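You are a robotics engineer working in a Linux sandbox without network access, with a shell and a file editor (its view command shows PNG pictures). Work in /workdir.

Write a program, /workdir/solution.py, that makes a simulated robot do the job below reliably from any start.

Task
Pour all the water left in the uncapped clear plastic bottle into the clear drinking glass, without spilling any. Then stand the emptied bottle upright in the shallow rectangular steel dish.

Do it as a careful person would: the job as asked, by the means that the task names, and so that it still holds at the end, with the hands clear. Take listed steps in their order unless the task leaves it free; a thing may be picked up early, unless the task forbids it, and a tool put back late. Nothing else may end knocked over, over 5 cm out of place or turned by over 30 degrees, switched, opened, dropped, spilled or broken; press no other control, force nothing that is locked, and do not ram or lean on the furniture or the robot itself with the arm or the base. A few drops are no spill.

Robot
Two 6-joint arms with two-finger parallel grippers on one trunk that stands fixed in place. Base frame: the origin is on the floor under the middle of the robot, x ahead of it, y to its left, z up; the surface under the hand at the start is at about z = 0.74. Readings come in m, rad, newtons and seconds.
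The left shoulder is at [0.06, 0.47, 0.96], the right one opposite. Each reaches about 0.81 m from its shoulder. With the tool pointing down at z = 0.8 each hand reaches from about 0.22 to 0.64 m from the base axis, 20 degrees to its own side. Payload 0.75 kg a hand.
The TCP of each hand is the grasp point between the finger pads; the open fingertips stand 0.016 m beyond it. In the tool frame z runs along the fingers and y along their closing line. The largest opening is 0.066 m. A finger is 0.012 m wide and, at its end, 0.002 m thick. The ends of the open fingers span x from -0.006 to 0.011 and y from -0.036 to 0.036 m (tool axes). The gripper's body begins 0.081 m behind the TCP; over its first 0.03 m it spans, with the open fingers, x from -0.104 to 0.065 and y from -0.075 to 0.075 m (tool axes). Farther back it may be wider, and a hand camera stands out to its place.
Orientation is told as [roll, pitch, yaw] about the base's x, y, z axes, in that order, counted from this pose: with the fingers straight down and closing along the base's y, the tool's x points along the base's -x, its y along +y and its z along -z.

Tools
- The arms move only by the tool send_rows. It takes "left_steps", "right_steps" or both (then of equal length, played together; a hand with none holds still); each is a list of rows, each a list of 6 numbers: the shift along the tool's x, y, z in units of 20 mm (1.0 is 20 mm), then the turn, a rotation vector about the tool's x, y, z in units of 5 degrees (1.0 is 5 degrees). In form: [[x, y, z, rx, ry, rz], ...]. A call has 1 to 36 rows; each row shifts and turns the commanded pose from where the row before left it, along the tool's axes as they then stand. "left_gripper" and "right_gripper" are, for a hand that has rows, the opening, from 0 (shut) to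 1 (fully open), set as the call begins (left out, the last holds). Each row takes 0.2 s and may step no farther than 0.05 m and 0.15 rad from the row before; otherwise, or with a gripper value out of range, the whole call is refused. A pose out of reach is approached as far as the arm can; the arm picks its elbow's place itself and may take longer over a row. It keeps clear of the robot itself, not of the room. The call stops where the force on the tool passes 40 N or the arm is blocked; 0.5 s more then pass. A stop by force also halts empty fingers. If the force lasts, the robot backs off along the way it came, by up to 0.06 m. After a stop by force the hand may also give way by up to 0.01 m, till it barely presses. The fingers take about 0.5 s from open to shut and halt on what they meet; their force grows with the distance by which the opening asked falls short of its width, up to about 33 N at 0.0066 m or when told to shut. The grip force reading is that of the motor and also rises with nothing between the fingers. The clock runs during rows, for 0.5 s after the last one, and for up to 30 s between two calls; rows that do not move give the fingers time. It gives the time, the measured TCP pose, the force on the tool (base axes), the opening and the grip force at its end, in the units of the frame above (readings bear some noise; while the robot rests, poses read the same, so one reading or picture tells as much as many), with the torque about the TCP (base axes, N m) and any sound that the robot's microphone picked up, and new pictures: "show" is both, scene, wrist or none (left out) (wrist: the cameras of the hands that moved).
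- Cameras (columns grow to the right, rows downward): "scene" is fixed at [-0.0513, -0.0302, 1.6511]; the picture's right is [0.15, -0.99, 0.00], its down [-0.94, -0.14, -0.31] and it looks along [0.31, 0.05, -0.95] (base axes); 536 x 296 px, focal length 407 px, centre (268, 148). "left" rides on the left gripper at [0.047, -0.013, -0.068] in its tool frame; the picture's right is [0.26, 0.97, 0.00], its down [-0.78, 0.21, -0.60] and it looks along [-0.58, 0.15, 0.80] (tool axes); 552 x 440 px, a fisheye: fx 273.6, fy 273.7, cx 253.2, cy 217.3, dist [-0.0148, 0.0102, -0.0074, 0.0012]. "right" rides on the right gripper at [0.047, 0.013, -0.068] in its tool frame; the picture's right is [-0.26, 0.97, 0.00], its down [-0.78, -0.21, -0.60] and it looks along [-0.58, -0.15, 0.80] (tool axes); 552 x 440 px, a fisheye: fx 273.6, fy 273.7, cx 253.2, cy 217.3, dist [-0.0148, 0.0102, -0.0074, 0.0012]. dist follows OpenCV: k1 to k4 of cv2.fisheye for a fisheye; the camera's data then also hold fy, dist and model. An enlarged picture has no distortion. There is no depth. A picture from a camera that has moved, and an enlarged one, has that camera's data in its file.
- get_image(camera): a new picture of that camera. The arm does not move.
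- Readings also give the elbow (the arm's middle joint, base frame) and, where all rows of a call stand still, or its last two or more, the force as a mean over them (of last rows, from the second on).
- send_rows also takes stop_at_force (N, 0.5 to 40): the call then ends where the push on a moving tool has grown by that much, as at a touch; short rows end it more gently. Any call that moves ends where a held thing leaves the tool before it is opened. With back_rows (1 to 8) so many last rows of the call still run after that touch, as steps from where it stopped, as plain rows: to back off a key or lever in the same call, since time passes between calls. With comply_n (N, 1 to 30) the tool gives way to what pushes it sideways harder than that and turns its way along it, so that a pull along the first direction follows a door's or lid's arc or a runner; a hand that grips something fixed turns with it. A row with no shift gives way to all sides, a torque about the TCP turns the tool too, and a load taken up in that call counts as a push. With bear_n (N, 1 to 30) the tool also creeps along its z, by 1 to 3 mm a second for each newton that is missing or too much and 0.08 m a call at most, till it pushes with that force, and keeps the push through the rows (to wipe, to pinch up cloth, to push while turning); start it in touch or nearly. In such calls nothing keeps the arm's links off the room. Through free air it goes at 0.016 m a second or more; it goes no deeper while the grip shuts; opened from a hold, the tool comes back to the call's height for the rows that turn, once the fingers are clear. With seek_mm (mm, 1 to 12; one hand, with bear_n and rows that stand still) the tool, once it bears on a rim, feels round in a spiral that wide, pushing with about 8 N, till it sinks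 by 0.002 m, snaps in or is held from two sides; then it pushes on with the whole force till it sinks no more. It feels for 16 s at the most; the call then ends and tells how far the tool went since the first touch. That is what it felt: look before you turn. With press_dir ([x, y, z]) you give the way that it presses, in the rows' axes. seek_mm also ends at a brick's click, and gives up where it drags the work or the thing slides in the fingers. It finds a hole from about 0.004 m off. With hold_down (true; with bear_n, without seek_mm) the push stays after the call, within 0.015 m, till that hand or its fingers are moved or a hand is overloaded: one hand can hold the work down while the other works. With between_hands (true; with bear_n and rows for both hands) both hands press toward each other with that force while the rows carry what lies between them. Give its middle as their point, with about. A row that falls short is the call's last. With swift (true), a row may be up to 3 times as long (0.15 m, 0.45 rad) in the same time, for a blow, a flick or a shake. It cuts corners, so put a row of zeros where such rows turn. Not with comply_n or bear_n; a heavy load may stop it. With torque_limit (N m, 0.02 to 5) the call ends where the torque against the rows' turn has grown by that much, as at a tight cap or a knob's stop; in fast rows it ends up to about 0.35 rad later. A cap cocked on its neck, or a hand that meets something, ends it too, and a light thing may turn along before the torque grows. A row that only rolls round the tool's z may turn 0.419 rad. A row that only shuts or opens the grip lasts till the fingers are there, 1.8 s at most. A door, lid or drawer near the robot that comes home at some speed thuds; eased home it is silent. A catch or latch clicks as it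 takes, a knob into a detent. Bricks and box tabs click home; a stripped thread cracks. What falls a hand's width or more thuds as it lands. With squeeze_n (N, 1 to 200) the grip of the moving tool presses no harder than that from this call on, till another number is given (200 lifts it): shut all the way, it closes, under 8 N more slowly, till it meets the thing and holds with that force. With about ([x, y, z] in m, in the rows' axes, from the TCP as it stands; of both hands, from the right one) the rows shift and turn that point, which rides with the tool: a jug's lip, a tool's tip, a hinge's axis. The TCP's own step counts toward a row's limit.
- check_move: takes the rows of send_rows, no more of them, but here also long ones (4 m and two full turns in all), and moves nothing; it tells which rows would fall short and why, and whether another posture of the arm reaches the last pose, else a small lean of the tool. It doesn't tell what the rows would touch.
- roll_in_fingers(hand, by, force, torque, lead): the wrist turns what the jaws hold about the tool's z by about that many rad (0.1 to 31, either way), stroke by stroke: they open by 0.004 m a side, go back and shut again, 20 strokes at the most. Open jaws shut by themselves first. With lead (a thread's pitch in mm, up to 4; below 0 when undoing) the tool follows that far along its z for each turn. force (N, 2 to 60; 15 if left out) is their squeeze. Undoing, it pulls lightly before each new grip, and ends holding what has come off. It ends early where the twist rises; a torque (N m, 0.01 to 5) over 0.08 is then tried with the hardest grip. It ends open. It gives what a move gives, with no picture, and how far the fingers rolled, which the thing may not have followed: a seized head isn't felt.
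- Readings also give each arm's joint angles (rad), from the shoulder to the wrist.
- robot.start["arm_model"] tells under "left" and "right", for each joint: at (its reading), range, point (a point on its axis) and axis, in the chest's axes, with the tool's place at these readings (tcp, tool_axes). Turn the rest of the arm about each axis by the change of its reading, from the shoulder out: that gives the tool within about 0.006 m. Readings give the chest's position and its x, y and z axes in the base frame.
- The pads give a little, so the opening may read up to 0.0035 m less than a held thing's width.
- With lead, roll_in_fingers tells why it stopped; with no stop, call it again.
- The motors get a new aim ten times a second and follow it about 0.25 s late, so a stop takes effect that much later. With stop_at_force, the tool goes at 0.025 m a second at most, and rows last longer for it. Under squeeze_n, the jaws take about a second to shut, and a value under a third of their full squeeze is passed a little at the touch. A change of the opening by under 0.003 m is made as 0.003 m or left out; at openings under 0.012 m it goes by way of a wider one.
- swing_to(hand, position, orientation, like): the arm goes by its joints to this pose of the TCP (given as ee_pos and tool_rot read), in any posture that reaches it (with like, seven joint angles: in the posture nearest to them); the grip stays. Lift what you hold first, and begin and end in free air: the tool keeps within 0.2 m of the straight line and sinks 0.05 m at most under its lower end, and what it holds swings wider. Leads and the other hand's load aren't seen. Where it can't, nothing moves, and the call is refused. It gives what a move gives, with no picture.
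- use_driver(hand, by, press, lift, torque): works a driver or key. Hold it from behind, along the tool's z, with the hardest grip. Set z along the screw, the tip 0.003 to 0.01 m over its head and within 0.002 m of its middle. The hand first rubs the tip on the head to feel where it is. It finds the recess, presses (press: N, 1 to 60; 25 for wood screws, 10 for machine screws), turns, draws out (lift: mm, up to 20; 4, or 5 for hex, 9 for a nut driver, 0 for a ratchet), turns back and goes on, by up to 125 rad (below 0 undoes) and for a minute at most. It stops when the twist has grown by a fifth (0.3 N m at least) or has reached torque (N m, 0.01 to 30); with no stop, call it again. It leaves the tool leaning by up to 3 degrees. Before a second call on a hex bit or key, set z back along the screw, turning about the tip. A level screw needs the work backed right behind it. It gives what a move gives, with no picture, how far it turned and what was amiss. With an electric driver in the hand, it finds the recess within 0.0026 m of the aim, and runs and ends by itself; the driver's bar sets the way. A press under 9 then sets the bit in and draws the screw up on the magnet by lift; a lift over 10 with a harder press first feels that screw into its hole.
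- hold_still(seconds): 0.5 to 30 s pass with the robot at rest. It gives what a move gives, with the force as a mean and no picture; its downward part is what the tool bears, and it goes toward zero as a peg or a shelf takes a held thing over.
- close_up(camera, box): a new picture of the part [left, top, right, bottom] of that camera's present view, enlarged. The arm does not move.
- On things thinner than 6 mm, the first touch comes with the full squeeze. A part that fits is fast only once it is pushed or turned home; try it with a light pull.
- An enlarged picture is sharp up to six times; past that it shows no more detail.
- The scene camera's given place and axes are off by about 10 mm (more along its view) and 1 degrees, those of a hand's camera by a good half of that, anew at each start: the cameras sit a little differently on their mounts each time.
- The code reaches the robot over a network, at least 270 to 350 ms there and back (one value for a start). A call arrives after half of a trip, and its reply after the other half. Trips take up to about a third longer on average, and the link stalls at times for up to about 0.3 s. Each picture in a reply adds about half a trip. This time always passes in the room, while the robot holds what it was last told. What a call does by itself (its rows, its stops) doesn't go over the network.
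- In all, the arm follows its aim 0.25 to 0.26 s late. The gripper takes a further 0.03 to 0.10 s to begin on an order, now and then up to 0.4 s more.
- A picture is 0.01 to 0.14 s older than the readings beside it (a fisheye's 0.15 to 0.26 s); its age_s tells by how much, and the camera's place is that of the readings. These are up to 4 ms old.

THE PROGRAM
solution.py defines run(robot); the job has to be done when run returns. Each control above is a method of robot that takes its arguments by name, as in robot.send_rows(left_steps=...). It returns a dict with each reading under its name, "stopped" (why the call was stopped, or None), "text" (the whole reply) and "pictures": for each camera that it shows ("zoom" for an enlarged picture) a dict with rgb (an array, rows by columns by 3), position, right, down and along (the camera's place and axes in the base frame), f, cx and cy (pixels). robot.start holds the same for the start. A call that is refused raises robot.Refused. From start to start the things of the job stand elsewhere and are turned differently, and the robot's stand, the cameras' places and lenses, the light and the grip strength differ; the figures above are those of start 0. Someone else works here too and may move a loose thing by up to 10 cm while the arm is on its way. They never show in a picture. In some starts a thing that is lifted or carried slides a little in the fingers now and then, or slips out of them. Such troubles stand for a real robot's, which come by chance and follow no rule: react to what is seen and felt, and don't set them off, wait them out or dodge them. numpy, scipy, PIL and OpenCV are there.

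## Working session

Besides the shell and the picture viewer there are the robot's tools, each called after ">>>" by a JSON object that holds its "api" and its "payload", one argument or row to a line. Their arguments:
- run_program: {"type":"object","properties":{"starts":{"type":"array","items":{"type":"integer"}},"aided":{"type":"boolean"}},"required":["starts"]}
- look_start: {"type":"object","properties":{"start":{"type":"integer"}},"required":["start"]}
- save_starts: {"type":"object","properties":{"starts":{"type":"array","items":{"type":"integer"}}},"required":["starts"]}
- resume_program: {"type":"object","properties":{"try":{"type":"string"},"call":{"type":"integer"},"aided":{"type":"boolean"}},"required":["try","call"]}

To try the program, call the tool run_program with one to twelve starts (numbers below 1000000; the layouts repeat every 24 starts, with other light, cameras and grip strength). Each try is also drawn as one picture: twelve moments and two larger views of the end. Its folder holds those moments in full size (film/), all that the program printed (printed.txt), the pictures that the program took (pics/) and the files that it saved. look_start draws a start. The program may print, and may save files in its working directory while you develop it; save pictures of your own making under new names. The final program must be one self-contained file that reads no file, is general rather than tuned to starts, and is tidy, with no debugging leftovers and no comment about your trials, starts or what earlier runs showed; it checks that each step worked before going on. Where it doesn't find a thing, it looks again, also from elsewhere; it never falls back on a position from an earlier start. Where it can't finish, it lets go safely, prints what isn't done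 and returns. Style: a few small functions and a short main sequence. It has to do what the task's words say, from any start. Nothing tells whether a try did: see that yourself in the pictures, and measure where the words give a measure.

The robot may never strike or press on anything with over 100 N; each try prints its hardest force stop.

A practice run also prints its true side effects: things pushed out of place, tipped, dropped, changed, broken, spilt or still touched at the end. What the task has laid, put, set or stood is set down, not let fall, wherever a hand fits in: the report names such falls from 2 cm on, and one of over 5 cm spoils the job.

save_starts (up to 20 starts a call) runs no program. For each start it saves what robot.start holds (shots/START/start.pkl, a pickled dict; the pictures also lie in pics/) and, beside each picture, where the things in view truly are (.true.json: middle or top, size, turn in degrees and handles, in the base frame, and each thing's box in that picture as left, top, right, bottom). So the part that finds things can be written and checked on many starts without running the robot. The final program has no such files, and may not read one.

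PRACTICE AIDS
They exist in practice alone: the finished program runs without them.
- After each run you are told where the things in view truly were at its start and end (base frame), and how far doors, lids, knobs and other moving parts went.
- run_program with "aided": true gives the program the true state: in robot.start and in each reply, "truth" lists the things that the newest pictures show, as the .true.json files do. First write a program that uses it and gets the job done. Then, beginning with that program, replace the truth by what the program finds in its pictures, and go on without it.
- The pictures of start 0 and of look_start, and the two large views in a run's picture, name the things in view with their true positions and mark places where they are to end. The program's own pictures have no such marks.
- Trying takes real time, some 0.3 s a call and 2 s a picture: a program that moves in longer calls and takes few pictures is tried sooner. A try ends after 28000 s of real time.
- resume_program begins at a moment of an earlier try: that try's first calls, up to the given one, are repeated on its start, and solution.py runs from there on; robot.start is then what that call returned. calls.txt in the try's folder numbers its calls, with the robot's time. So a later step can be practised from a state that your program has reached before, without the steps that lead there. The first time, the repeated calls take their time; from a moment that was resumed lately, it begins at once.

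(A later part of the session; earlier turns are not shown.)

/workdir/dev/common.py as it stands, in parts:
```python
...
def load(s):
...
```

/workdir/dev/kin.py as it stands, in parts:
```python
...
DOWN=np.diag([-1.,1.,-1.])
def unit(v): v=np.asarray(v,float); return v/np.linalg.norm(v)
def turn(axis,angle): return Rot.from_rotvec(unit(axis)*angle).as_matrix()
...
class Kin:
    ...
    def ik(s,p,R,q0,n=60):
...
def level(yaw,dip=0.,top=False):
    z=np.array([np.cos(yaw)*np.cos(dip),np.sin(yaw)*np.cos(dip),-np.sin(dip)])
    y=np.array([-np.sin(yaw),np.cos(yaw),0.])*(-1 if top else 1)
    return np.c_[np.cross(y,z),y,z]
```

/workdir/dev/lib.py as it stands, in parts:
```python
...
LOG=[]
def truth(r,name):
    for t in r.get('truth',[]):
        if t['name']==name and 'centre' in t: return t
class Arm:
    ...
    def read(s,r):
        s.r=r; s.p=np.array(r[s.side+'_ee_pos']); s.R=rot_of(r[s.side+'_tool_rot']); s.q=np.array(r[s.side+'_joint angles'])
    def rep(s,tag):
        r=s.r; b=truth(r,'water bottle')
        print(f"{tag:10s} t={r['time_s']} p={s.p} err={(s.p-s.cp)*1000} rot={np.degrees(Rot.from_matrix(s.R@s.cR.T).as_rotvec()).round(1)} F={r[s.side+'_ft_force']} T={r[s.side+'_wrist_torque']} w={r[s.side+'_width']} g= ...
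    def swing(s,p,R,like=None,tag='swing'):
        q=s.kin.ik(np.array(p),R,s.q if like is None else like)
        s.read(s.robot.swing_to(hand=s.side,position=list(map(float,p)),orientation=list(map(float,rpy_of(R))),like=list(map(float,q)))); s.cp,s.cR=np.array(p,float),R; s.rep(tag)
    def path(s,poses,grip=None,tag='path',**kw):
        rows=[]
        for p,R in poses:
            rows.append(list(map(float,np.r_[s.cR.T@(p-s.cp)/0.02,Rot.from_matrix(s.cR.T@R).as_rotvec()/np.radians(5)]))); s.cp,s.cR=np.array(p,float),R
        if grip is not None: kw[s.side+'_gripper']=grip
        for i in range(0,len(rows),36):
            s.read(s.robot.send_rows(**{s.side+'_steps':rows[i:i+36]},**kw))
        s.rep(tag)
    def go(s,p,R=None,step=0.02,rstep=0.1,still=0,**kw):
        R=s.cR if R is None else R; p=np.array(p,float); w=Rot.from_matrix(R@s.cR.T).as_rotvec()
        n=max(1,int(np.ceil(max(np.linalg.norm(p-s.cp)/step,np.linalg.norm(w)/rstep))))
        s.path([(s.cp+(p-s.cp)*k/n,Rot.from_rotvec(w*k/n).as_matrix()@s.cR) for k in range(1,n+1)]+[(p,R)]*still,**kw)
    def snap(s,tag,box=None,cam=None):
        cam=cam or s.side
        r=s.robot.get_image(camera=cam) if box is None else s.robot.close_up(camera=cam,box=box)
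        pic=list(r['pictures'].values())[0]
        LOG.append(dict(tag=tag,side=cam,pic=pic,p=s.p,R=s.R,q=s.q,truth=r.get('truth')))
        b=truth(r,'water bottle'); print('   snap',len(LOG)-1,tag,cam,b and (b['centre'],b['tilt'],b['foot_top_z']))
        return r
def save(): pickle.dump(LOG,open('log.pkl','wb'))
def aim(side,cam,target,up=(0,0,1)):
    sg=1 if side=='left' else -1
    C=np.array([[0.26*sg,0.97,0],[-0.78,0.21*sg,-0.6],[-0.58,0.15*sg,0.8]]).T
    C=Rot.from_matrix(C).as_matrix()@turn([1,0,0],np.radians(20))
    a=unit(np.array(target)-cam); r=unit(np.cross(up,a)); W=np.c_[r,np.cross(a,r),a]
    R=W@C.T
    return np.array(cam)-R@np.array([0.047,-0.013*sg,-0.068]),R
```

View /workdir/dev/w.png

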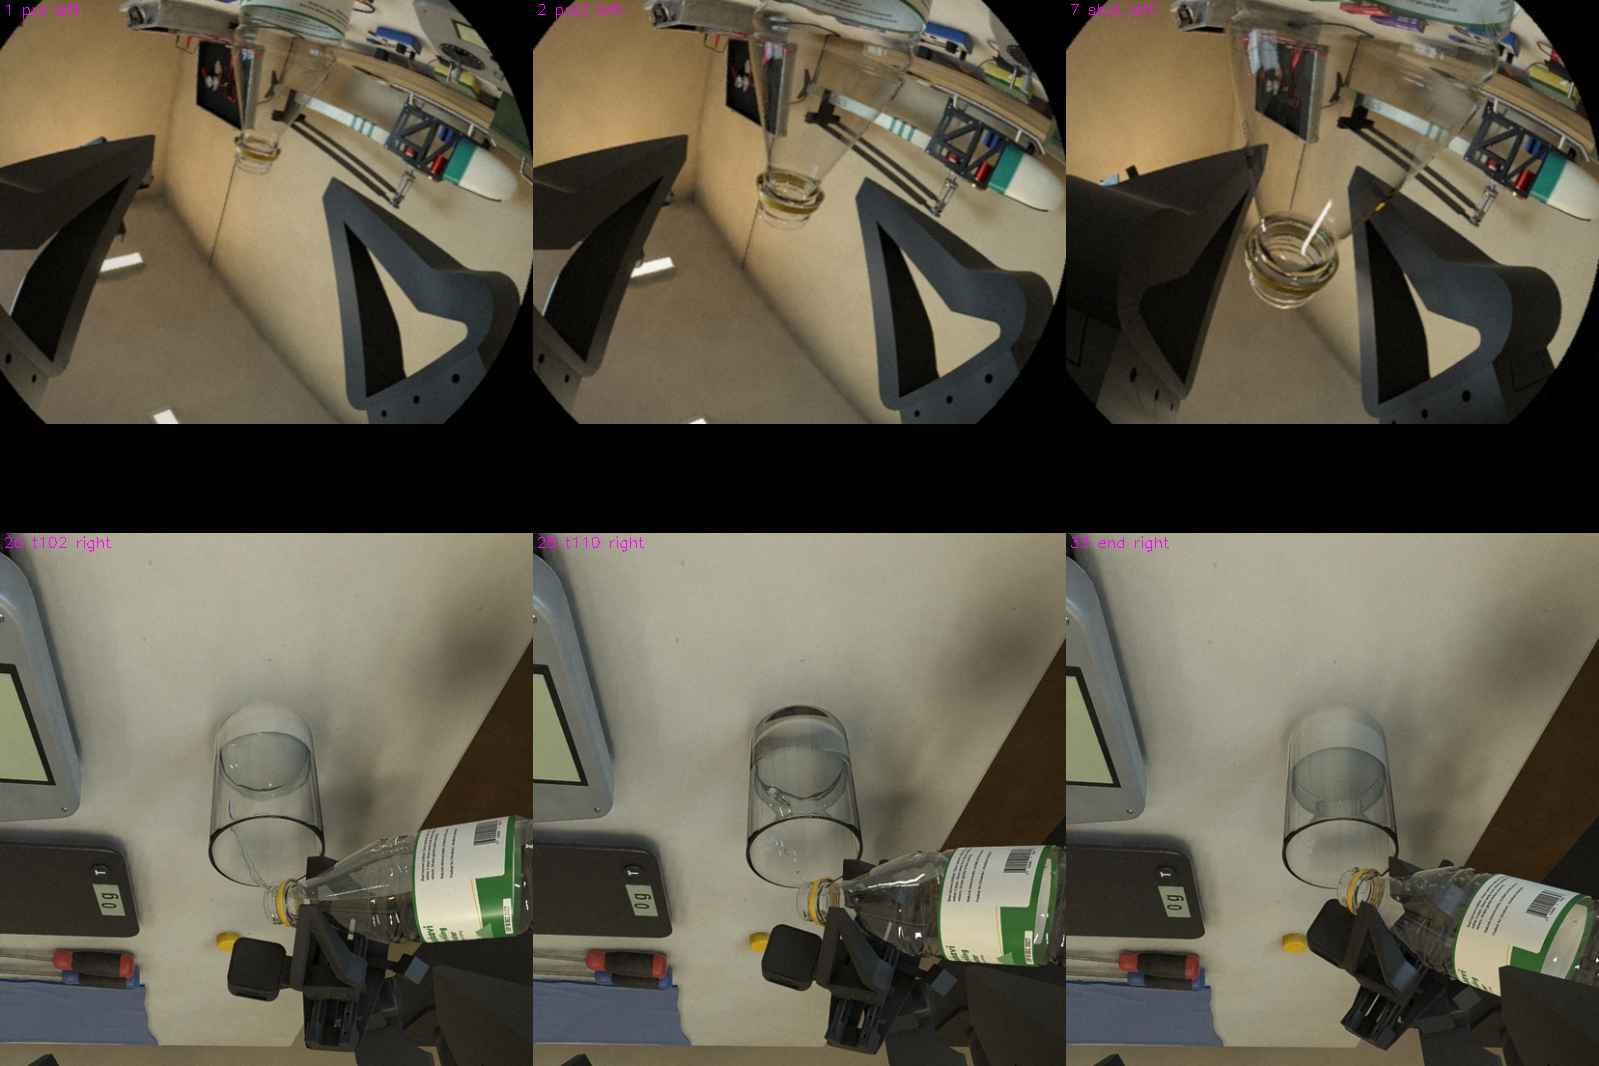

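```bash
cd /workdir/dev && python3 - <<'EOF'
s=open('lib.py').read()
s=s.replace("        r=s.r; b=truth(r,'water bottle')\n","""        r=s.r; b=truth(r,'water bottle'); qc=s.kin.ik(s.cp,s.cR,s.q); qm=s.kin.ik(s.p,s.R,s.q)
        MOVES.append(dict(side=s.side,tag=tag,q=s.q,qc=qc,qm=qm,p=s.p,R=s.R,cp=s.cp,cR=s.cR,F=r[s.side+'_ft_force'],T=r[s.side+'_wrist_torque'],w=r[s.side+'_width'],truth=r.get('truth'),t=r['time_s']))
        g=truth(r,'tumbler'); d=truth(r,'steel parts dish')
        print(f"{s.side[0]} {tag:8s} t={r['time_s']} p={s.p} err={((s.p-s.cp)*1000).round(0)} w={r[s.side+'_width']} stop={r['stopped']}", b and (b['centre'],b['tilt'],b['foot_top_z'][0]), g and g['centre'][:2], d and d['centre'][:2], [l for l in r['text'].split('\\n') if not l.startswith(('left_','right_','time','chest','left joints','right joints'))])
        return
""").replace("LOG=[]","LOG=[]; MOVES=[]\nimport warnings; warnings.simplefilter('ignore')").replace("pickle.dump(LOG,open('log.pkl','wb'))","pickle.dump(LOG,open('log.pkl','wb')); pickle.dump(MOVES,open('moves.pkl','wb'))")
s+='''
import cv2
def cam_pose(arm):
    sg=1 if arm.side=='left' else -1
    C=Rot.from_matrix(np.array([[0.26*sg,0.97,0],[-0.78,0.21*sg,-0.6],[-0.58,0.15*sg,0.8]]).T).as_matrix()
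    return arm.p+arm.R@np.array([0.047,-0.013*sg,-0.068]),arm.R@C
def box_for(arm,P,half):
    c,W=cam_pose(arm); v=W.T@(np.array(P)-c); th=np.arctan2(np.hypot(v[0],v[1]),v[2]); u=np.array([253.2,217.3])+273.6*th*unit(v[:2]); h=273.6*np.arctan(half/np.linalg.norm(v))
    return [int(max(0,u[0]-h)),int(max(0,u[1]-h)),int(min(551,u[0]+h)),int(min(439,u[1]+h))]
def heading(arm,p,rw=0.28):
    d=np.array(p[:2])-arm.kin.pt[1][:2]; rho=np.linalg.norm(d)
    rel=np.arccos(np.clip((rho**2+0.04-rw**2)/(0.4*rho),-1,1))
    return np.arctan2(d[1],d[0])-rel*(1 if arm.side=='left' else -1)
def settle(arm,p,R,n=3,tol=0.002,tag='settle'):
    for i in range(n):
        e=p-arm.p
        if np.abs(e).max()<tol: break
        arm.go(arm.cp+e,R@arm.R.T@arm.cR,tag=tag)
'''
open('lib.py','w').write(s)
EOF
cat > e2.py <<'EOF'
def now(robot,name):
    for c in ('scene','left','right'):
        t=truth(robot.get_image(camera=c),name)
        if t: return np.array(t['centre'])
def pick(robot,A,h):
    b=np.array((truth(A.r,'water bottle') or {'centre':now(robot,'water bottle')})['centre'])
    for k in range(3):
        neck=np.r_[b[:2],0.74+h]; yaw=heading(A,neck,0.36); R=level(yaw)
        A.swing(neck-0.09*R[:,2]+[0,0,0.13],R,like=[0.9,0.3,0,2.1,0,-0.8,0])
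        b2=now(robot,'water bottle')
        if np.linalg.norm(b2-b)>0.01: print('MOVED1',b,b2); b=b2; continue
        A.go(neck-0.09*R[:,2]+[0,0,0.02],tag='pre'); A.snap('pre',box_for(A,neck,0.07))
        b2=now(robot,'water bottle')
        if np.linalg.norm(b2-b)>0.01: print('MOVED2',b,b2); b=b2; A.go(A.cp+[0,0,0.13]); continue
        A.go(neck-0.04*R[:,2]+[0,0,0.01],tag='pre2'); A.snap('pre2',box_for(A,neck,0.045))
        b2=now(robot,'water bottle')
        if np.linalg.norm(b2-b)>0.01: print('MOVED3',b,b2); b=b2; A.go(A.cp-0.05*R[:,2]); A.go(A.cp+[0,0,0.13]); continue
        break
    A.go(neck+0.004*R[:,2]+[0,0,0.008],step=0.01,tag='at'); settle(A,neck+0.004*R[:,2],R); A.snap('at',box_for(A,neck,0.035))
    A.go(A.cp,grip=0,still=4,tag='shut'); A.snap('shut',box_for(A,neck,0.035))
    z=A.p[2]
    A.go(A.cp+[0,0,0.045],step=0.01,tag='lift'); A.snap('lift')
    A.go(A.cp+[0,0,0.04],step=0.01,tag='lift2')
    A.go(A.cp+[0,0,0.06],step=0.01,tag='lift3')
    return z
def observe(O,target,dist=0.33,elev=50,off=0.):
    d=np.array(target[:2])-O.kin.pt[1][:2]; a=np.arctan2(d[1],d[0])+off; e=np.radians(elev)
    for dd in np.arange(dist,0.6,0.02):
        p,R=aim(O.side,np.array(target)-dd*np.array([np.cos(a)*np.cos(e),np.sin(a)*np.cos(e),-np.sin(e)]),target)
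        if O.kin.ik(p,R,[0.9,0.2,0,1.3,0,1.5,0]) is not None: break
    O.swing(p,R,like=[0.9,0.2,0,1.3,0,1.5,0],tag='observe')
def put(robot,A,O,P,z):
    R=level(heading(A,P,0.3))
    A.go(np.r_[P[:2],z+0.13],R,tag='over')
    A.go(np.r_[P[:2],z+0.045],tag='hover'); settle(A,np.r_[P[:2],z+0.035],R)
    O.snap('hover',box_for(O,np.r_[P[:2],0.84],0.17))
    b=now(robot,'water bottle')
    base=b+(b-A.p)/np.linalg.norm(b-A.p)*0.106
    A.go(A.cp+np.r_[P[:2]-base[:2],0],tag='corr')
    A.go(A.cp+[0,0,z+0.002-A.p[2]],step=0.005,tag='down'); O.snap('down',box_for(O,np.r_[P[:2],0.84],0.17))
    A.go(A.cp,grip=1,still=3,tag='open'); A.go(A.cp-0.07*A.R[:,2]+[0,0,0.02],tag='back'); A.go(A.cp+[0,0,0.13],tag='up')
    O.snap('after',box_for(O,np.r_[P[:2],0.84],0.17))
def run(robot):
    L,Rt=Arm(robot,'left'),Arm(robot,'right')
    b=np.array(truth(robot.start,'water bottle')['centre'])
    h=[0.193,0.2,0.186,0.207][int(b[0]*1000)%4]; print('h',h)
    try:
        for A,y in ((L,0.2),(Rt,-0.12)):
            A.go([0.29,y,1.14],level(0,np.radians(100)),tag='survey'); A.snap('survey')
        Rt.go([0.3,-0.3,1.14])
        z=pick(robot,L,h)
        g=now(robot,'tumbler')
        observe(Rt,np.r_[g[:2],0.87],0.36,40)
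        Rt.snap('glass',box_for(Rt,np.r_[g[:2],0.83],0.15))
        for k in range(3):
            R0=level(heading(L,g)); out=np.cross([0,0,1],R0[:,2]); ax=np.cross(out,[0,0,1])
            def pose(th):
                t=np.radians(th); zz=max(0.9,0.865+0.187*np.cos(t)+0.032*np.sin(t))
                return np.r_[g[:2],zz+0.005]+out*(0.015+0.028*np.sin(t)), turn(ax,t)@R0
            L.go(*pose(0),tag='over')
            L.path([pose(t) for t in np.arange(4,73,4)],tag='t72')
            g2=now(robot,'tumbler')
            if np.linalg.norm(g2-g)<0.005: break
            print('GLASS MOVED',g,g2); L.path([pose(t) for t in np.arange(68,-1,-4)],tag='t0'); g=g2
        Rt.snap('t72',box_for(Rt,np.r_[g[:2],0.87]+0.05*out,0.16))
        L.path([pose(t) for t in np.arange(74,91,2)],tag='t90')
        Rt.snap('t90',box_for(Rt,np.r_[g[:2],0.87]+0.05*out,0.16))
        L.path([pose(t) for t in np.arange(90.7,103,0.7)],tag='t102'); Rt.snap('t102',box_for(Rt,np.r_[g[:2],0.87],0.09))
        L.path([pose(t) for t in np.arange(103,111,0.7)]+[pose(t) for t in np.arange(112,126,2)]+[pose(125)]*10,tag='t125')
        Rt.snap('t125',box_for(Rt,np.r_[g[:2],0.87]+0.05*out,0.16))
        L.path([pose(t) for t in np.arange(120,-1,-5)],tag='t0')
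        d=now(robot,'steel parts dish')
        if np.linalg.norm(d[:2]-[0.06,0.47])<0.74:
            observe(Rt,np.r_[d[:2],0.82],0.33,55); Rt.snap('dish',box_for(Rt,d,0.15))
            put(robot,L,Rt,d,z)
        else:
            observe(Rt,np.r_[b[:2],0.82],0.36,50)
            put(robot,L,Rt,b,z)
            L.swing([0.3,0.25,1.12],DOWN,like=[0.9,0.2,0,1.3,0,1.5,0.9])
            z=pick(robot,Rt,h)
            d=now(robot,'steel parts dish')
            observe(L,np.r_[d[:2],0.82],0.33,50); L.snap('dish',box_for(L,d,0.15))
            put(robot,Rt,L,d,z)
    finally: save()
EOF
cat kin.py lib.py e2.py > ../solution.py
```

```text
(no output)
```

>>> {"api": "run_program", "payload": {
  "starts": [0,6,12],
  "aided": true
}}

```text
start 0: the program crashed; ended at 74 s after 39 calls; force stops 0; side effects: tumbler was pushed out of place; water bottle is still touched; picture: runs/005_start0/film.png
truly, at the start (base frame, m): water bottle middle [0.234, 0.071, 0.846], turned 26.0 degrees; tumbler middle [0.38, 0.137, 0.786], turned 155.0 degrees; steel parts dish top [0.256, -0.107, 0.742], turned -5.0 degrees; steel parts dish middle [0.256, -0.107, 0.75], turned -5.0 degrees; cell checker middle [0.53, -0.11, 0.749], turned -90.0 degrees; elevator stick middle [0.582, 0.053, 0.81], turned to 0.0 degrees (shut 0.0, open 26.0); aileron gimbal middle [0.582, 0.053, 0.777], turned to 0.0 degrees (shut 0.0, open 26.0); checker lead middle [0.599, -0.15, 0.743]; radio transmitter middle [0.584, 0.1, 0.768], turned -90.0 degrees; three-cell battery pack middle [0.528, -0.345, 0.754], turned -76.0 degrees; kitchen scale tare button middle [0.479, 0.285, 0.759], slid to -0.0 (shut 0.0, open 0.002); checker plug middle [0.629, -0.206, 0.745],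 turned 175.0 degrees; rudder gimbal middle [0.582, 0.147, 0.777], turned to 0.0 degrees (shut 0.0, open 26.0)
truly, at the end (base frame, m): water bottle middle [0.457, 0.231, 0.923], turned 82.0 degrees; tumbler middle [0.406, 0.241, 0.786], turned 121.0 degrees; steel parts dish top [0.256, -0.107, 0.742], turned -5.0 degrees; throttle stick middle [0.578, 0.145, 0.806], turned to -26.0 degrees (shut -26.0, open 26.0); kitchen scale tare button middle [0.478, 0.289, 0.759], slid to -0.0 (shut 0.0, open 0.002); rudder gimbal middle [0.592, 0.145, 0.777], turned to -0.1 degrees (shut 0.0, open 26.0); elevator stick middle [0.588, 0.051, 0.81], turned to -0.1 degrees (shut 0.0, open 26.0); kitchen scale middle [0.565, 0.343, 0.749], turned -91.0 degrees; radio transmitter middle [0.591, 0.098, 0.768], turned -93.0 degrees; steel box latch middle [0.695, 0.23, 0.817], turned to -0.0 degrees (shut 0.0, open 110.0); steel parts dish middle [0.256, -0.107, 0.75], turned -5.0 degrees; aileron gimbal middle [0.588, 0.051, 0.777], turned to -0.0 degrees (shut 0.0, open 26.0); motor hold switch middle [0.633, 0.03, 0.804], turned to 18.0 degrees (shut -18.0, open 18.0); lid middle [0.35, 0.45, 0.746], turned -90.0 degrees; steel box lid middle [0.774, 0.23, 0.831], turned to -0.0 degrees (shut 0.0, open 100.0); checker step key middle [0.512, -0.138, 0.759], slid to -0.0 (shut 0.0, open 0.002)
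truly, parts that move: elevator stick turns from 0 (shut) to 26 (open) degrees: 0 at the start, -0.1 to 0 on the way, -0.1 at the end; aileron gimbal turns from 0 (shut) to 26 (open) degrees: 0 at the start, -0.1 to 0 on the way, -0 at the end; kitchen scale tare button slides from 0 (shut) to 2 (open) mm: -0 at the start, -0 to -0 on the way, -0 at the end; rudder gimbal turns from 0 (shut) to 26 (open) degrees: 0 at the start, -0.1 to 0 on the way, -0.1 at the end; checker step key slides from 0 (shut) to 2 (open) mm: -0 at the start, -0 to -0 on the way, -0 at the end; steel box latch turns from 0 (shut) to 110 (open) degrees: -0 at the start, -0 to -0 on the way, -0 at the end; transmitter power switch slides from 0 (shut) to 10 (open) mm: 0 at the start, 0 to 0 on the way, 0 at the end; throttle stick turns from -26 (shut) to 26 (open) degrees: -26 at the start, -26 to -26 on the way, -26 at the end
0.256, -0.107] []
   snap 7 glass right ([0.234, 0.072, 0.935], 1, [0.828, 1.043])
l over     t=40.0 p=[0.3929 0.1392 1.0334] err=[ -1.  -4. -24.] w=0.02 stop=None ([0.377, 0.142, 0.922], 3, 0.813) [0.437, 0.169] [0.256, -0.107] []
l t72      t=44.5 p=[0.4156 0.1549 0.9466] err=[ -2.   0. -12.] w=0.019 stop=None ([0.501, 0.19, 0.906], 69, 0.826) [0.516, 0.223] [0.256, -0.107] []
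GLASS MOVED [0.38  0.137 0.786] [0.516 0.223 0.786]
l t0       t=49.7 p=[0.3977 0.1427 1.0337] err=[  4.  -1. -23.] w=0.0188 stop=None ([0.39, 0.138, 0.922], 9, 0.81) [0.438, 0.225] [0.256, -0.107] []
l over     t=52.1 p=[0.52   0.2366 1.0386] err=[ -3.   0. -18.] w=0.0187 stop=None ([0.521, 0.227, 0.93], 13, 0.816) [0.443, 0.234] [0.256, -0.107] []
l t72      t=56.7 p=[0.5351 0.2607 0.9455] err=[ -1.   1. -13.] w=0.0187 stop=None ([0.588, 0.335, 0.911], 72, 0.835) [0.443, 0.234] [0.256, -0.107] []
GLASS MOVED [0.516 0.223 0.786] [0.443 0.234 0.786]
l t0       t=61.7 p=[0.5249 0.2385 1.0247] err=[  2.   2. -32.] w=0.0187 stop=None ([0.523, 0.23, 0.916], 11, 0.803) [0.443, 0.234] [0.256, -0.107] []
l over     t=63.6 p=[0.4598 0.2415 1.0335] err=[  4.  -1. -23.] w=0.0187 stop=None ([0.457, 0.228, 0.923], 14, 0.809) [0.407, 0.241] [0.256, -0.107] []
l t72      t=68.1 p=[0.476  0.2578 0.9458] err=[ -1.   0. -12.] w=0.0187 stop=None ([0.561, 0.294, 0.909], 72, 0.833) [0.407, 0.241] [0.256, -0.107] []
GLASS MOVED [0.443 0.234 0.786] [0.407 0.241 0.786]
l t0       t=73.1 p=[0.4591 0.2432 1.0336] err=[  4.   1. -23.] w=0.0182 stop=None ([0.457, 0.231, 0.923], 15, 0.809) [0.406, 0.241] [0.256, -0.107] []
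   snap 8 t72 right ([0.457, 0.231, 0.923], 15, [0.809, 1.038])
Traceback (most recent call last):
  File "solution.py", line 167, in run
    L.path([pose(t) for t in np.arange(74,91,2)],tag='t90')
    ~~~~~~^^^^^^^^^^^^^^^^^^^^^^^^^^^^^^^^^^^^^^^^^^^^^^^^^
  File "solution.py", line 63, in path
    s.read(s.robot.send_rows(**{s.side+'_steps':rows[i:i+36]},**kw))
           ~~~~~~~~~~~~~~~~~^^^^^^^^^^^^^^^^^^^^^^^^^^^^^^^^^^^^^^^
Refused: row 1 steps farther than a row can; nothing moved

start 6: the program ran to its end; ended at 87 s after 51 calls; force stops 0; side effects: none; picture: runs/005_start6/film.png
truly, at the start (base frame, m): water bottle middle [0.3, -0.057, 0.846], turned -17.0 degrees; tumbler middle [0.249, 0.08, 0.786], turned 6.0 degrees; steel parts dish top [0.258, -0.24, 0.742], turned -157.0 degrees; elevator stick middle [0.582, 0.003, 0.81], turned to 0.0 degrees (shut 0.0, open 26.0); kitchen scale tare button middle [0.479, 0.235, 0.759], slid to -0.0 (shut 0.0, open 0.002); radio transmitter middle [0.584, 0.05, 0.768], turned -90.0 degrees; rudder gimbal middle [0.582, 0.097, 0.777], turned to 0.0 degrees (shut 0.0, open 26.0); aileron gimbal middle [0.582, 0.003, 0.777], turned to 0.0 degrees (shut 0.0, open 26.0); steel parts dish middle [0.258, -0.24, 0.75], turned -157.0 degrees
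truly, at the end (base frame, m): water bottle middle [0.279, -0.24, 0.849], turned -32.0 degrees; tumbler middle [0.249, 0.08, 0.786], turned 6.0 degrees; steel parts dish top [0.258, -0.24, 0.742], turned -157.0 degrees; steel parts dish middle [0.258, -0.24, 0.75], turned -157.0 degrees; checker step key middle [0.512, -0.188, 0.759], slid to -0.0 (shut 0.0, open 0.002); cell checker middle [0.53, -0.16, 0.749], turned -90.0 degrees; elevator stick middle [0.582, 0.003, 0.81], turned to 0.0 degrees (shut 0.0, open 26.0)
truly, parts that move: elevator stick turns from 0 (shut) to 26 (open) degrees: 0 at the start, 0 to 0 on the way, 0 at the end; kitchen scale tare button slides from 0 (shut) to 2 (open) mm: -0 at the start, -0 to -0 on the way, -0 at the end; rudder gimbal turns from 0 (shut) to 26 (open) degrees: 0 at the start, 0 to 0 on the way, 0 at the end; aileron gimbal turns from 0 (shut) to 26 (open) degrees: 0 at the start, 0 to 0 on the way, 0 at the end; transmitter power switch slides from 0 (shut) to 10 (open) mm: 0 at the start, 0 to 0 on the way, 0 at the end; throttle stick turns from -26 (shut) to 26 (open) degrees: -26 at the start, -26 to -26 on the way, -26 at the end; steel box latch turns from 0 (shut) to 110 (open) degrees: -0 at the start, -0 to -0 on the way, -0 at the end; checker step key slides from 0 (shut) to 2 (open) mm: -0 at the start, -0 to -0 on the way, -0 at the end
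[0.249, 0.08] [0.258, -0.24] []
   snap 8 t72 right ([0.35, 0.063, 0.926], 71, [0.85, 1.003])
l t90      t=46.5 p=[0.2898 0.0787 0.9004] err=[-2.  2. -5.] w=0.0225 stop=None ([0.359, 0.063, 0.896], 86, 0.844) [0.249, 0.08] [0.258, -0.24] []
   snap 9 t90 right ([0.359, 0.063, 0.896], 86, [0.844, 0.948])
l t102     t=51.6 p=[0.2906 0.0782 0.8996] err=[-1.  2. -5.] w=0.0225 stop=None ([0.358, 0.063, 0.916], 99, 0.855) [0.249, 0.08] [0.258, -0.24] []
   snap 10 t102 right ([0.358, 0.063, 0.916], 99, [0.855, 0.977])
l t125     t=58.9 p=[0.2865 0.077  0.8992] err=[-0.  0. -6.] w=0.0216 stop=None ([0.343, 0.063, 0.953], 123, 0.857) [0.249, 0.08] [0.258, -0.24] []
   snap 11 t125 right ([0.343, 0.063, 0.953], 123, [0.857, 1.049])
l t0       t=65.3 p=[0.266  0.0769 1.0433] err=[  2.  -2. -14.] w=0.0216 stop=None ([0.242, 0.078, 0.946], 1, 0.839) [0.249, 0.08] [0.258, -0.24] []
r observe  t=67.6 p=[ 0.1801 -0.3305  1.0396] err=[ 1.  2. -1.] w=0.066 stop=None ([0.242, 0.078, 0.946], 1, 0.839) [0.249, 0.08] [0.258, -0.24] []
   snap 12 dish right ([0.242, 0.078, 0.946], 1, [0.839, 1.053])
l over     t=72.3 p=[ 0.2592 -0.2387  1.0487] err=[  1.   1. -14.] w=0.0216 stop=None ([0.241, -0.243, 0.957], 3, 0.849) [0.249, 0.08] [0.258, -0.24] []
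l hover    t=74.2 p=[ 0.2598 -0.2401  0.9705] err=[ 2. -0. -7.] w=0.0215 stop=None ([0.24, -0.245, 0.879], 3, 0.77) [0.249, 0.08] [0.258, -0.24] []
l settle   t=75.3 p=[ 0.2581 -0.2397  0.9669] err=[ 2.  0. -7.] w=0.0215 stop=None ([0.238, -0.246, 0.876], 4, 0.766) [0.249, 0.08] [0.258, -0.24] []
   snap 13 hover right ([0.238, -0.246, 0.875], 4, [0.766, 0.985])
l corr     t=77.7 p=[ 0.2974 -0.2271  0.9636] err=[ -1.  -0. -11.] w=0.0215 stop=None ([0.276, -0.234, 0.871], 4, 0.762) [0.249, 0.08] [0.258, -0.24] []
l down     t=79.8 p=[ 0.2973 -0.2267  0.943 ] err=[-1.  0. -2.] w=0.0216 stop=None ([0.276, -0.234, 0.851], 4, 0.741) [0.249, 0.08] [0.258, -0.24] []
   snap 14 down right ([0.276, -0.234, 0.851], 4, [0.741, 0.96])
l open     t=82.2 p=[ 0.2972 -0.226   0.9334] err=[ -2.   1. -11.] w=0.066 stop=None ([0.279, -0.239, 0.85], 1, 0.743) [0.249, 0.08] [0.258, -0.24] []
l back     t=83.9 p=[ 0.2793 -0.1602  0.9299] err=[ -1.  -1. -35.] w=0.066 stop=None ([0.279, -0.24, 0.849], 0, 0.743) [0.249, 0.08] [0.258, -0.24] []
l up       t=86.2 p=[ 0.2805 -0.1613  1.0562] err=[  0.  -2. -38.] w=0.066 stop=None ([0.279, -0.24, 0.849], 0, 0.743) [0.249, 0.08] [0.258, -0.24] []
   snap 15 after right ([0.279, -0.24, 0.849], 0, [0.743, 0.956])

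start 12: the program crashed; ended at 66 s after 39 calls; force stops 0; side effects: spilled 64 ml or g; spilled 64 ml, and the words allow no drop; water bottle is still touched; something was spilt; picture: runs/005_start12/film.png
truly, at the start (base frame, m): water bottle middle [0.402, 0.102, 0.846], turned 32.0 degrees; tumbler middle [0.276, 0.354, 0.786], turned 81.0 degrees; steel parts dish top [0.312, -0.212, 0.742], turned 64.0 degrees; steel parts dish middle [0.312, -0.212, 0.75], turned 64.0 degrees; checker step key middle [0.512, -0.138, 0.759], slid to -0.0 (shut 0.0, open 0.002); cell checker middle [0.53, -0.11, 0.749], turned -90.0 degrees; kitchen scale tare button middle [0.479, 0.285, 0.759], slid to -0.0 (shut 0.0, open 0.002); aileron gimbal middle [0.582, 0.053, 0.777], turned to 0.0 degrees (shut 0.0, open 26.0); rudder gimbal middle [0.582, 0.147, 0.777], turned to 0.0 degrees (shut 0.0, open 26.0); radio transmitter middle [0.584, 0.1, 0.768], turned -90.0 degrees; checker lead middle [0.599, -0.15, 0.743]; lid middle [0.35, 0.45, 0.746], turned -90.0 degrees; kitchen scale middle [0.565, 0.34, 0.749], turned -90.0 degrees; checker plug middle [0.629, -0.206, 0.745], turned 175.0 degrees; three-cell battery pack middle [0.528, -0.345, 0.754], turned -76.0 degrees; steel box latch middle [0.695, 0.23, 0.817], turned to -0.0 degrees (shut 0.0, open 110.0)
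truly, at the end (base frame, m): water bottle middle [0.323, 0.319, 0.937], turned 10.0 degrees; tumbler middle [0.272, 0.355, 0.786], turned 77.0 degrees; steel parts dish top [0.312, -0.212, 0.742], turned 64.0 degrees; lid middle [0.35, 0.45, 0.746], turned -90.0 degrees; kitchen scale tare button middle [0.479, 0.285, 0.759], slid to -0.0 (shut 0.0, open 0.002); kitchen scale middle [0.565, 0.34, 0.749], turned -90.0 degrees; throttle stick middle [0.568, 0.147, 0.806], turned to -26.0 degrees (shut -26.0, open 26.0); transmitter power switch middle [0.542, 0.105, 0.79], slid to 0.0 (shut 0.0, open 0.01); rudder gimbal middle [0.582, 0.147, 0.777], turned to 0.0 degrees (shut 0.0, open 26.0); cross screwdriver middle [0.575, 0.505, 0.755], turned -2.0 degrees; radio transmitter middle [0.584, 0.1, 0.768], turned -90.0 degrees; elevator stick middle [0.582, 0.053, 0.81], turned to 0.0 degrees (shut 0.0, open 26.0); steel box latch middle [0.695, 0.23, 0.817], turned to -0.0 degrees (shut 0.0, open 110.0)
truly, parts that move: checker step key slides from 0 (shut) to 2 (open) mm: -0 at the start, -0 to -0 on the way, -0 at the end; kitchen scale tare button slides from 0 (shut) to 2 (open) mm: -0 at the start, -0 to -0 on the way, -0 at the end; aileron gimbal turns from 0 (shut) to 26 (open) degrees: 0 at the start, 0 to 0 on the way, 0 at the end; rudder gimbal turns from 0 (shut) to 26 (open) degrees: 0 at the start, 0 to 0 on the way, 0 at the end; steel box latch turns from 0 (shut) to 110 (open) degrees: -0 at the start, -0 to -0 on the way, -0 at the end; elevator stick turns from 0 (shut) to 26 (open) degrees: 0 at the start, 0 to 0 on the way, 0 at the end; steel box lid turns from 0 (shut) to 100 (open) degrees: -0 at the start, -0 to -0 on the way, -0 at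 the end; tester knob turns from -120 (shut) to 120 (open) degrees: 0 at the start, 0 to 0 on the way, 0 at the end
w 5 (left hand): the held thing left the tool; the commanded pose is now the measured one ([0.414, 0.106, 0.848], 4, 0.739) [0.276, 0.354] [0.312, -0.212] ['stopped in row 5 (left hand): the held thing left the tool; the commanded pose is now the measured one']
   snap 6 lift left ([0.414, 0.106, 0.848], 4, [0.739, 0.957])
l lift2    t=29.0 p=[0.4046 0.0956 0.9787] err=[ -1.   0. -37.] w=0.0207 stop=None ([0.41, 0.106, 0.872], 6, 0.762) [0.276, 0.354] [0.312, -0.212] []
l lift3    t=31.2 p=[0.4092 0.0931 1.038 ] err=[  3.  -2. -38.] w=0.0207 stop=None ([0.415, 0.103, 0.932], 6, 0.822) [0.276, 0.354] [0.312, -0.212] []
r observe  t=34.0 p=[0.2232 0.1457 1.0737] err=[  1.  -2. -10.] w=0.0661 stop=None ([0.416, 0.104, 0.934], 6, 0.824) [0.276, 0.354] None []
   snap 7 glass right ([0.416, 0.104, 0.934], 6, [0.824, 1.044])
l over     t=38.1 p=[0.3126 0.3147 1.0474] err=[ 22. -35. -10.] w=0.0199 stop=None ([0.323, 0.318, 0.939], 7, 0.827) [0.275, 0.355] None ['left hand out of reach, approached as far as the arm can: row 14 (row 14: joint 5 at its end (1 is at the shoulder); short by 0.016 m and 0.017 rad)']
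l t72      t=42.6 p=[0.3293 0.3112 0.9528] err=[ 13. -32.  -5.] w=0.0199 stop=None ([0.441, 0.296, 0.907], 68, 0.828) [0.275, 0.355] None []
   snap 8 t72 right ([0.442, 0.296, 0.907], 68, [0.828, 0.986])
l t90      t=46.2 p=[0.3283 0.3105 0.899 ] err=[ 11. -32.  -6.] w=0.0199 stop=None ([0.447, 0.293, 0.884], 85, 0.834) [0.275, 0.355] None []
   snap 9 t90 right ([0.447, 0.293, 0.883], 85, [0.834, 0.933])
l t102     t=51.2 p=[0.3298 0.3117 0.8973] err=[ 13. -31.  -8.] w=0.0193 stop=None ([0.448, 0.294, 0.905], 97, 0.852) [0.275, 0.355] None []
   snap 10 t102 right ([0.448, 0.294, 0.905], 97, [0.852, 0.959])
l t125     t=58.4 p=[0.3267 0.3127 0.8962] err=[ 14. -31.  -9.] w=0.019 stop=None ([0.431, 0.295, 0.944], 120, 0.858) [0.275, 0.355] None []
   snap 11 t125 right ([0.431, 0.295, 0.944], 120, [0.858, 1.03])
l t0       t=64.7 p=[0.3116 0.316  1.0463] err=[ 21. -34. -11.] w=0.019 stop=None ([0.323, 0.319, 0.937], 9, 0.825) [0.272, 0.355] None []
Traceback (most recent call last):
  File "solution.py", line 174, in run
    if np.linalg.norm(d[:2]-[0.06,0.47])<0.74:
                      ~^^^^
TypeError: 'NoneType' object is not subscriptable
```

```bash
cd /workdir/runs; for r in 005_start0 005_start6 005_start12; do echo == $r; grep -v "snap\|survey" $r/printed.txt | head -14 | cut -c1-200; done; cd ../dev; python3 - <<'EOF'
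import pickle,numpy as np,cv2
t=[]
for r in ('005_start0','005_start6','005_start12'):
    L=pickle.load(open(f'/workdir/runs/{r}/log.pkl','rb'))
    t.append(np.hstack([cv2.resize(L[i]['pic']['rgb'],(320,320),interpolation=cv2.INTER_AREA) for i in (2,3,4,5,6)]))
cv2.imwrite('w.png',np.vstack(t)[:,:,::-1])
EOF
```

```text
== 005_start0
h 0.186
r path     t=7.8 p=[ 0.3025 -0.2988  1.1383] err=[ 3.  1. -2.] w=0.066 stop=None ([0.234, 0.071, 0.846], 0, 0.74) [0.38, 0.137] [0.256, -0.107] []
l swing    t=13.2 p=[0.2814 0.1463 1.0546] err=[ 0. -2. -1.] w=0.066 stop=None ([0.234, 0.071, 0.846], 0, 0.74) [0.38, 0.137] [0.256, -0.107] []
l pre      t=15.9 p=[0.28   0.1472 0.9466] err=[-1. -1.  1.] w=0.066 stop=None ([0.234, 0.071, 0.846], 0, 0.74) [0.38, 0.137] [0.256, -0.107] []
l pre2     t=18.7 p=[0.256  0.1065 0.9354] err=[ 1.  1. -1.] w=0.066 stop=None ([0.234, 0.071, 0.846], 0, 0.74) [0.38, 0.137] [0.256, -0.107] []
l at       t=21.9 p=[0.2299 0.0713 0.9305] err=[-2.  4. -3.] w=0.066 stop=None ([0.234, 0.071, 0.846], 0, 0.74) [0.38, 0.137] [0.256, -0.107] []
l settle   t=23.0 p=[0.2323 0.0668 0.9248] err=[-2.  3. -5.] w=0.066 stop=None ([0.234, 0.071, 0.846], 0, 0.74) [0.38, 0.137] [0.256, -0.107] []
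l shut     t=25.7 p=[0.2326 0.0662 0.9251] err=[-1.  2. -4.] w=0.0322 stop=None ([0.231, 0.073, 0.847], 2, 0.739) [0.38, 0.137] [0.256, -0.107] []
l lift     t=28.7 p=[0.2339 0.0642 0.9599] err=[ -0.   0. -15.] w=0.0205 stop=stopped in row 5 (left hand): the held thing left the tool; the commanded pose is now the measured one ([0.232, 0.073, 0.8
l lift2    t=31.4 p=[0.2341 0.0643 0.9882] err=[  0.   0. -26.] w=0.0205 stop=None ([0.23, 0.075, 0.875], 2, 0.767) [0.38, 0.137] [0.256, -0.107] []
l lift3    t=33.6 p=[0.2366 0.0621 1.0482] err=[  3.  -2. -26.] w=0.0205 stop=None ([0.233, 0.073, 0.934], 2, 0.827) [0.38, 0.137] [0.256, -0.107] []
r observe  t=36.5 p=[ 0.2891 -0.0395  1.0704] err=[ 1. -1. -1.] w=0.066 stop=None ([0.234, 0.072, 0.935], 1, 0.828) [0.38, 0.137] [0.256, -0.107] []
l over     t=40.0 p=[0.3929 0.1392 1.0334] err=[ -1.  -4. -24.] w=0.02 stop=None ([0.377, 0.142, 0.922], 3, 0.813) [0.437, 0.169] [0.256, -0.107] []
l t72      t=44.5 p=[0.4156 0.1549 0.9466] err=[ -2.   0. -12.] w=0.019 stop=None ([0.501, 0.19, 0.906], 69, 0.826) [0.516, 0.223] [0.256, -0.107] []
== 005_start6
h 0.193
r path     t=8.9 p=[ 0.3031 -0.2966  1.1368] err=[ 3.  3. -3.] w=0.066 stop=None ([0.3, -0.057, 0.846], 0, 0.74) [0.249, 0.08] [0.258, -0.24] []
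l swing    t=13.0 p=[0.2641 0.0219 1.0458] err=[  1.  -3. -17.] w=0.066 stop=None ([0.3, -0.057, 0.846], 0, 0.74) [0.249, 0.08] [0.258, -0.24] []
l pre      t=15.5 p=[0.263  0.0247 0.9524] err=[ 0. -0. -1.] w=0.066 stop=None ([0.3, -0.057, 0.846], 0, 0.74) [0.249, 0.08] [0.258, -0.24] []
l pre2     t=18.2 p=[ 0.2812 -0.0174  0.9381] err=[-2.  3. -5.] w=0.066 stop=None ([0.3, -0.057, 0.846], 0, 0.74) [0.249, 0.08] [0.258, -0.24] []
l at       t=21.2 p=[ 0.2997 -0.0577  0.9348] err=[-2.  3. -6.] w=0.066 stop=None ([0.298, -0.059, 0.847], 1, 0.74) [0.249, 0.08] [0.258, -0.24] []
l settle   t=22.3 p=[ 0.3022 -0.0616  0.9312] err=[-1.  2. -8.] w=0.066 stop=None ([0.299, -0.058, 0.847], 1, 0.74) [0.249, 0.08] [0.258, -0.24] []
l shut     t=25.2 p=[ 0.3048 -0.0614  0.9323] err=[ 1.  2. -7.] w=0.0236 stop=None ([0.285, -0.065, 0.848], 4, 0.739) [0.249, 0.08] [0.258, -0.24] []
l lift     t=27.6 p=[ 0.3042 -0.063   0.9549] err=[  1.   1. -29.] w=0.0234 stop=None ([0.284, -0.065, 0.871], 3, 0.762) [0.249, 0.08] [0.258, -0.24] []
l lift2    t=30.1 p=[ 0.3035 -0.0623  0.9908] err=[ -0.   1. -33.] w=0.0234 stop=None ([0.284, -0.064, 0.907], 4, 0.798) [0.249, 0.08] [0.258, -0.24] []
l lift3    t=32.4 p=[ 0.3045 -0.0661  1.0508] err=[  1.  -3. -33.] w=0.0234 stop=None ([0.287, -0.067, 0.967], 4, 0.858) [0.249, 0.08] [0.258, -0.24] []
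r observe  t=35.2 p=[ 0.1868 -0.1057  1.0604] err=[  1.   1. -11.] w=0.066 stop=None ([0.287, -0.067, 0.968], 4, 0.859) [0.249, 0.08] [0.258, -0.24] []
l over     t=38.4 p=[0.2659 0.0754 1.0416] err=[  2.  -3. -15.] w=0.0234 stop=None ([0.245, 0.078, 0.951], 3, 0.843) [0.249, 0.08] [0.258, -0.24] []
l t72      t=42.9 p=[0.2885 0.0765 0.9552] err=[-2. -0. -3.] w=0.0231 stop=None ([0.35, 0.063, 0.927], 71, 0.85) [0.249, 0.08] [0.258, -0.24] []
== 005_start12
h 0.186
r path     t=7.7 p=[ 0.3013 -0.2974  1.1394] err=[ 1.  3. -1.] w=0.0661 stop=None ([0.402, 0.102, 0.846], 0, 0.74) [0.276, 0.354] [0.312, -0.212] []
l swing    t=12.4 p=[0.3919 0.1907 1.0546] err=[ 1. -1. -1.] w=0.0661 stop=None ([0.402, 0.102, 0.846], 0, 0.74) [0.276, 0.354] [0.312, -0.212] []
l pre      t=14.9 p=[0.3908 0.1911 0.945 ] err=[-0. -0. -1.] w=0.0661 stop=None ([0.402, 0.102, 0.846], 0, 0.74) [0.276, 0.354] [0.312, -0.212] []
l pre2     t=17.3 p=[0.3935 0.1436 0.9337] err=[-4.  2. -2.] w=0.0661 stop=None ([0.402, 0.102, 0.846], 0, 0.74) [0.276, 0.354] [0.312, -0.212] []
l at       t=20.2 p=[0.399  0.1007 0.9291] err=[-3.  3. -5.] w=0.0661 stop=None ([0.402, 0.102, 0.846], 0, 0.74) [0.276, 0.354] [0.312, -0.212] []
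l settle   t=21.2 p=[0.4028 0.0986 0.9268] err=[-3.  3. -4.] w=0.0661 stop=None ([0.402, 0.102, 0.846], 0, 0.74) [0.276, 0.354] [0.312, -0.212] []
l shut     t=23.7 p=[0.4045 0.0978 0.9268] err=[-1.  2. -4.] w=0.0319 stop=None ([0.416, 0.105, 0.848], 4, 0.739) [0.276, 0.354] [0.312, -0.212] []
l lift     t=26.9 p=[0.4053 0.0958 0.9554] err=[ -1.   0. -20.] w=0.0213 stop=stopped in row 5 (left hand): the held thing left the tool; the commanded pose is now the measured one ([0.414, 0.106, 0.8
l lift2    t=29.0 p=[0.4046 0.0956 0.9787] err=[ -1.   0. -37.] w=0.0207 stop=None ([0.41, 0.106, 0.872], 6, 0.762) [0.276, 0.354] [0.312, -0.212] []
l lift3    t=31.2 p=[0.4092 0.0931 1.038 ] err=[  3.  -2. -38.] w=0.0207 stop=None ([0.415, 0.103, 0.932], 6, 0.822) [0.276, 0.354] [0.312, -0.212] []
r observe  t=34.0 p=[0.2232 0.1457 1.0737] err=[  1.  -2. -10.] w=0.0661 stop=None ([0.416, 0.104, 0.934], 6, 0.824) [0.276, 0.354] None []
l over     t=38.1 p=[0.3126 0.3147 1.0474] err=[ 22. -35. -10.] w=0.0199 stop=None ([0.323, 0.318, 0.939], 7, 0.827) [0.275, 0.355] None ['left hand out of reach, approached as far as the arm can: row
l t72      t=42.6 p=[0.3293 0.3112 0.9528] err=[ 13. -32.  -5.] w=0.0199 stop=None ([0.441, 0.296, 0.907], 68, 0.828) [0.275, 0.355] None []
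```

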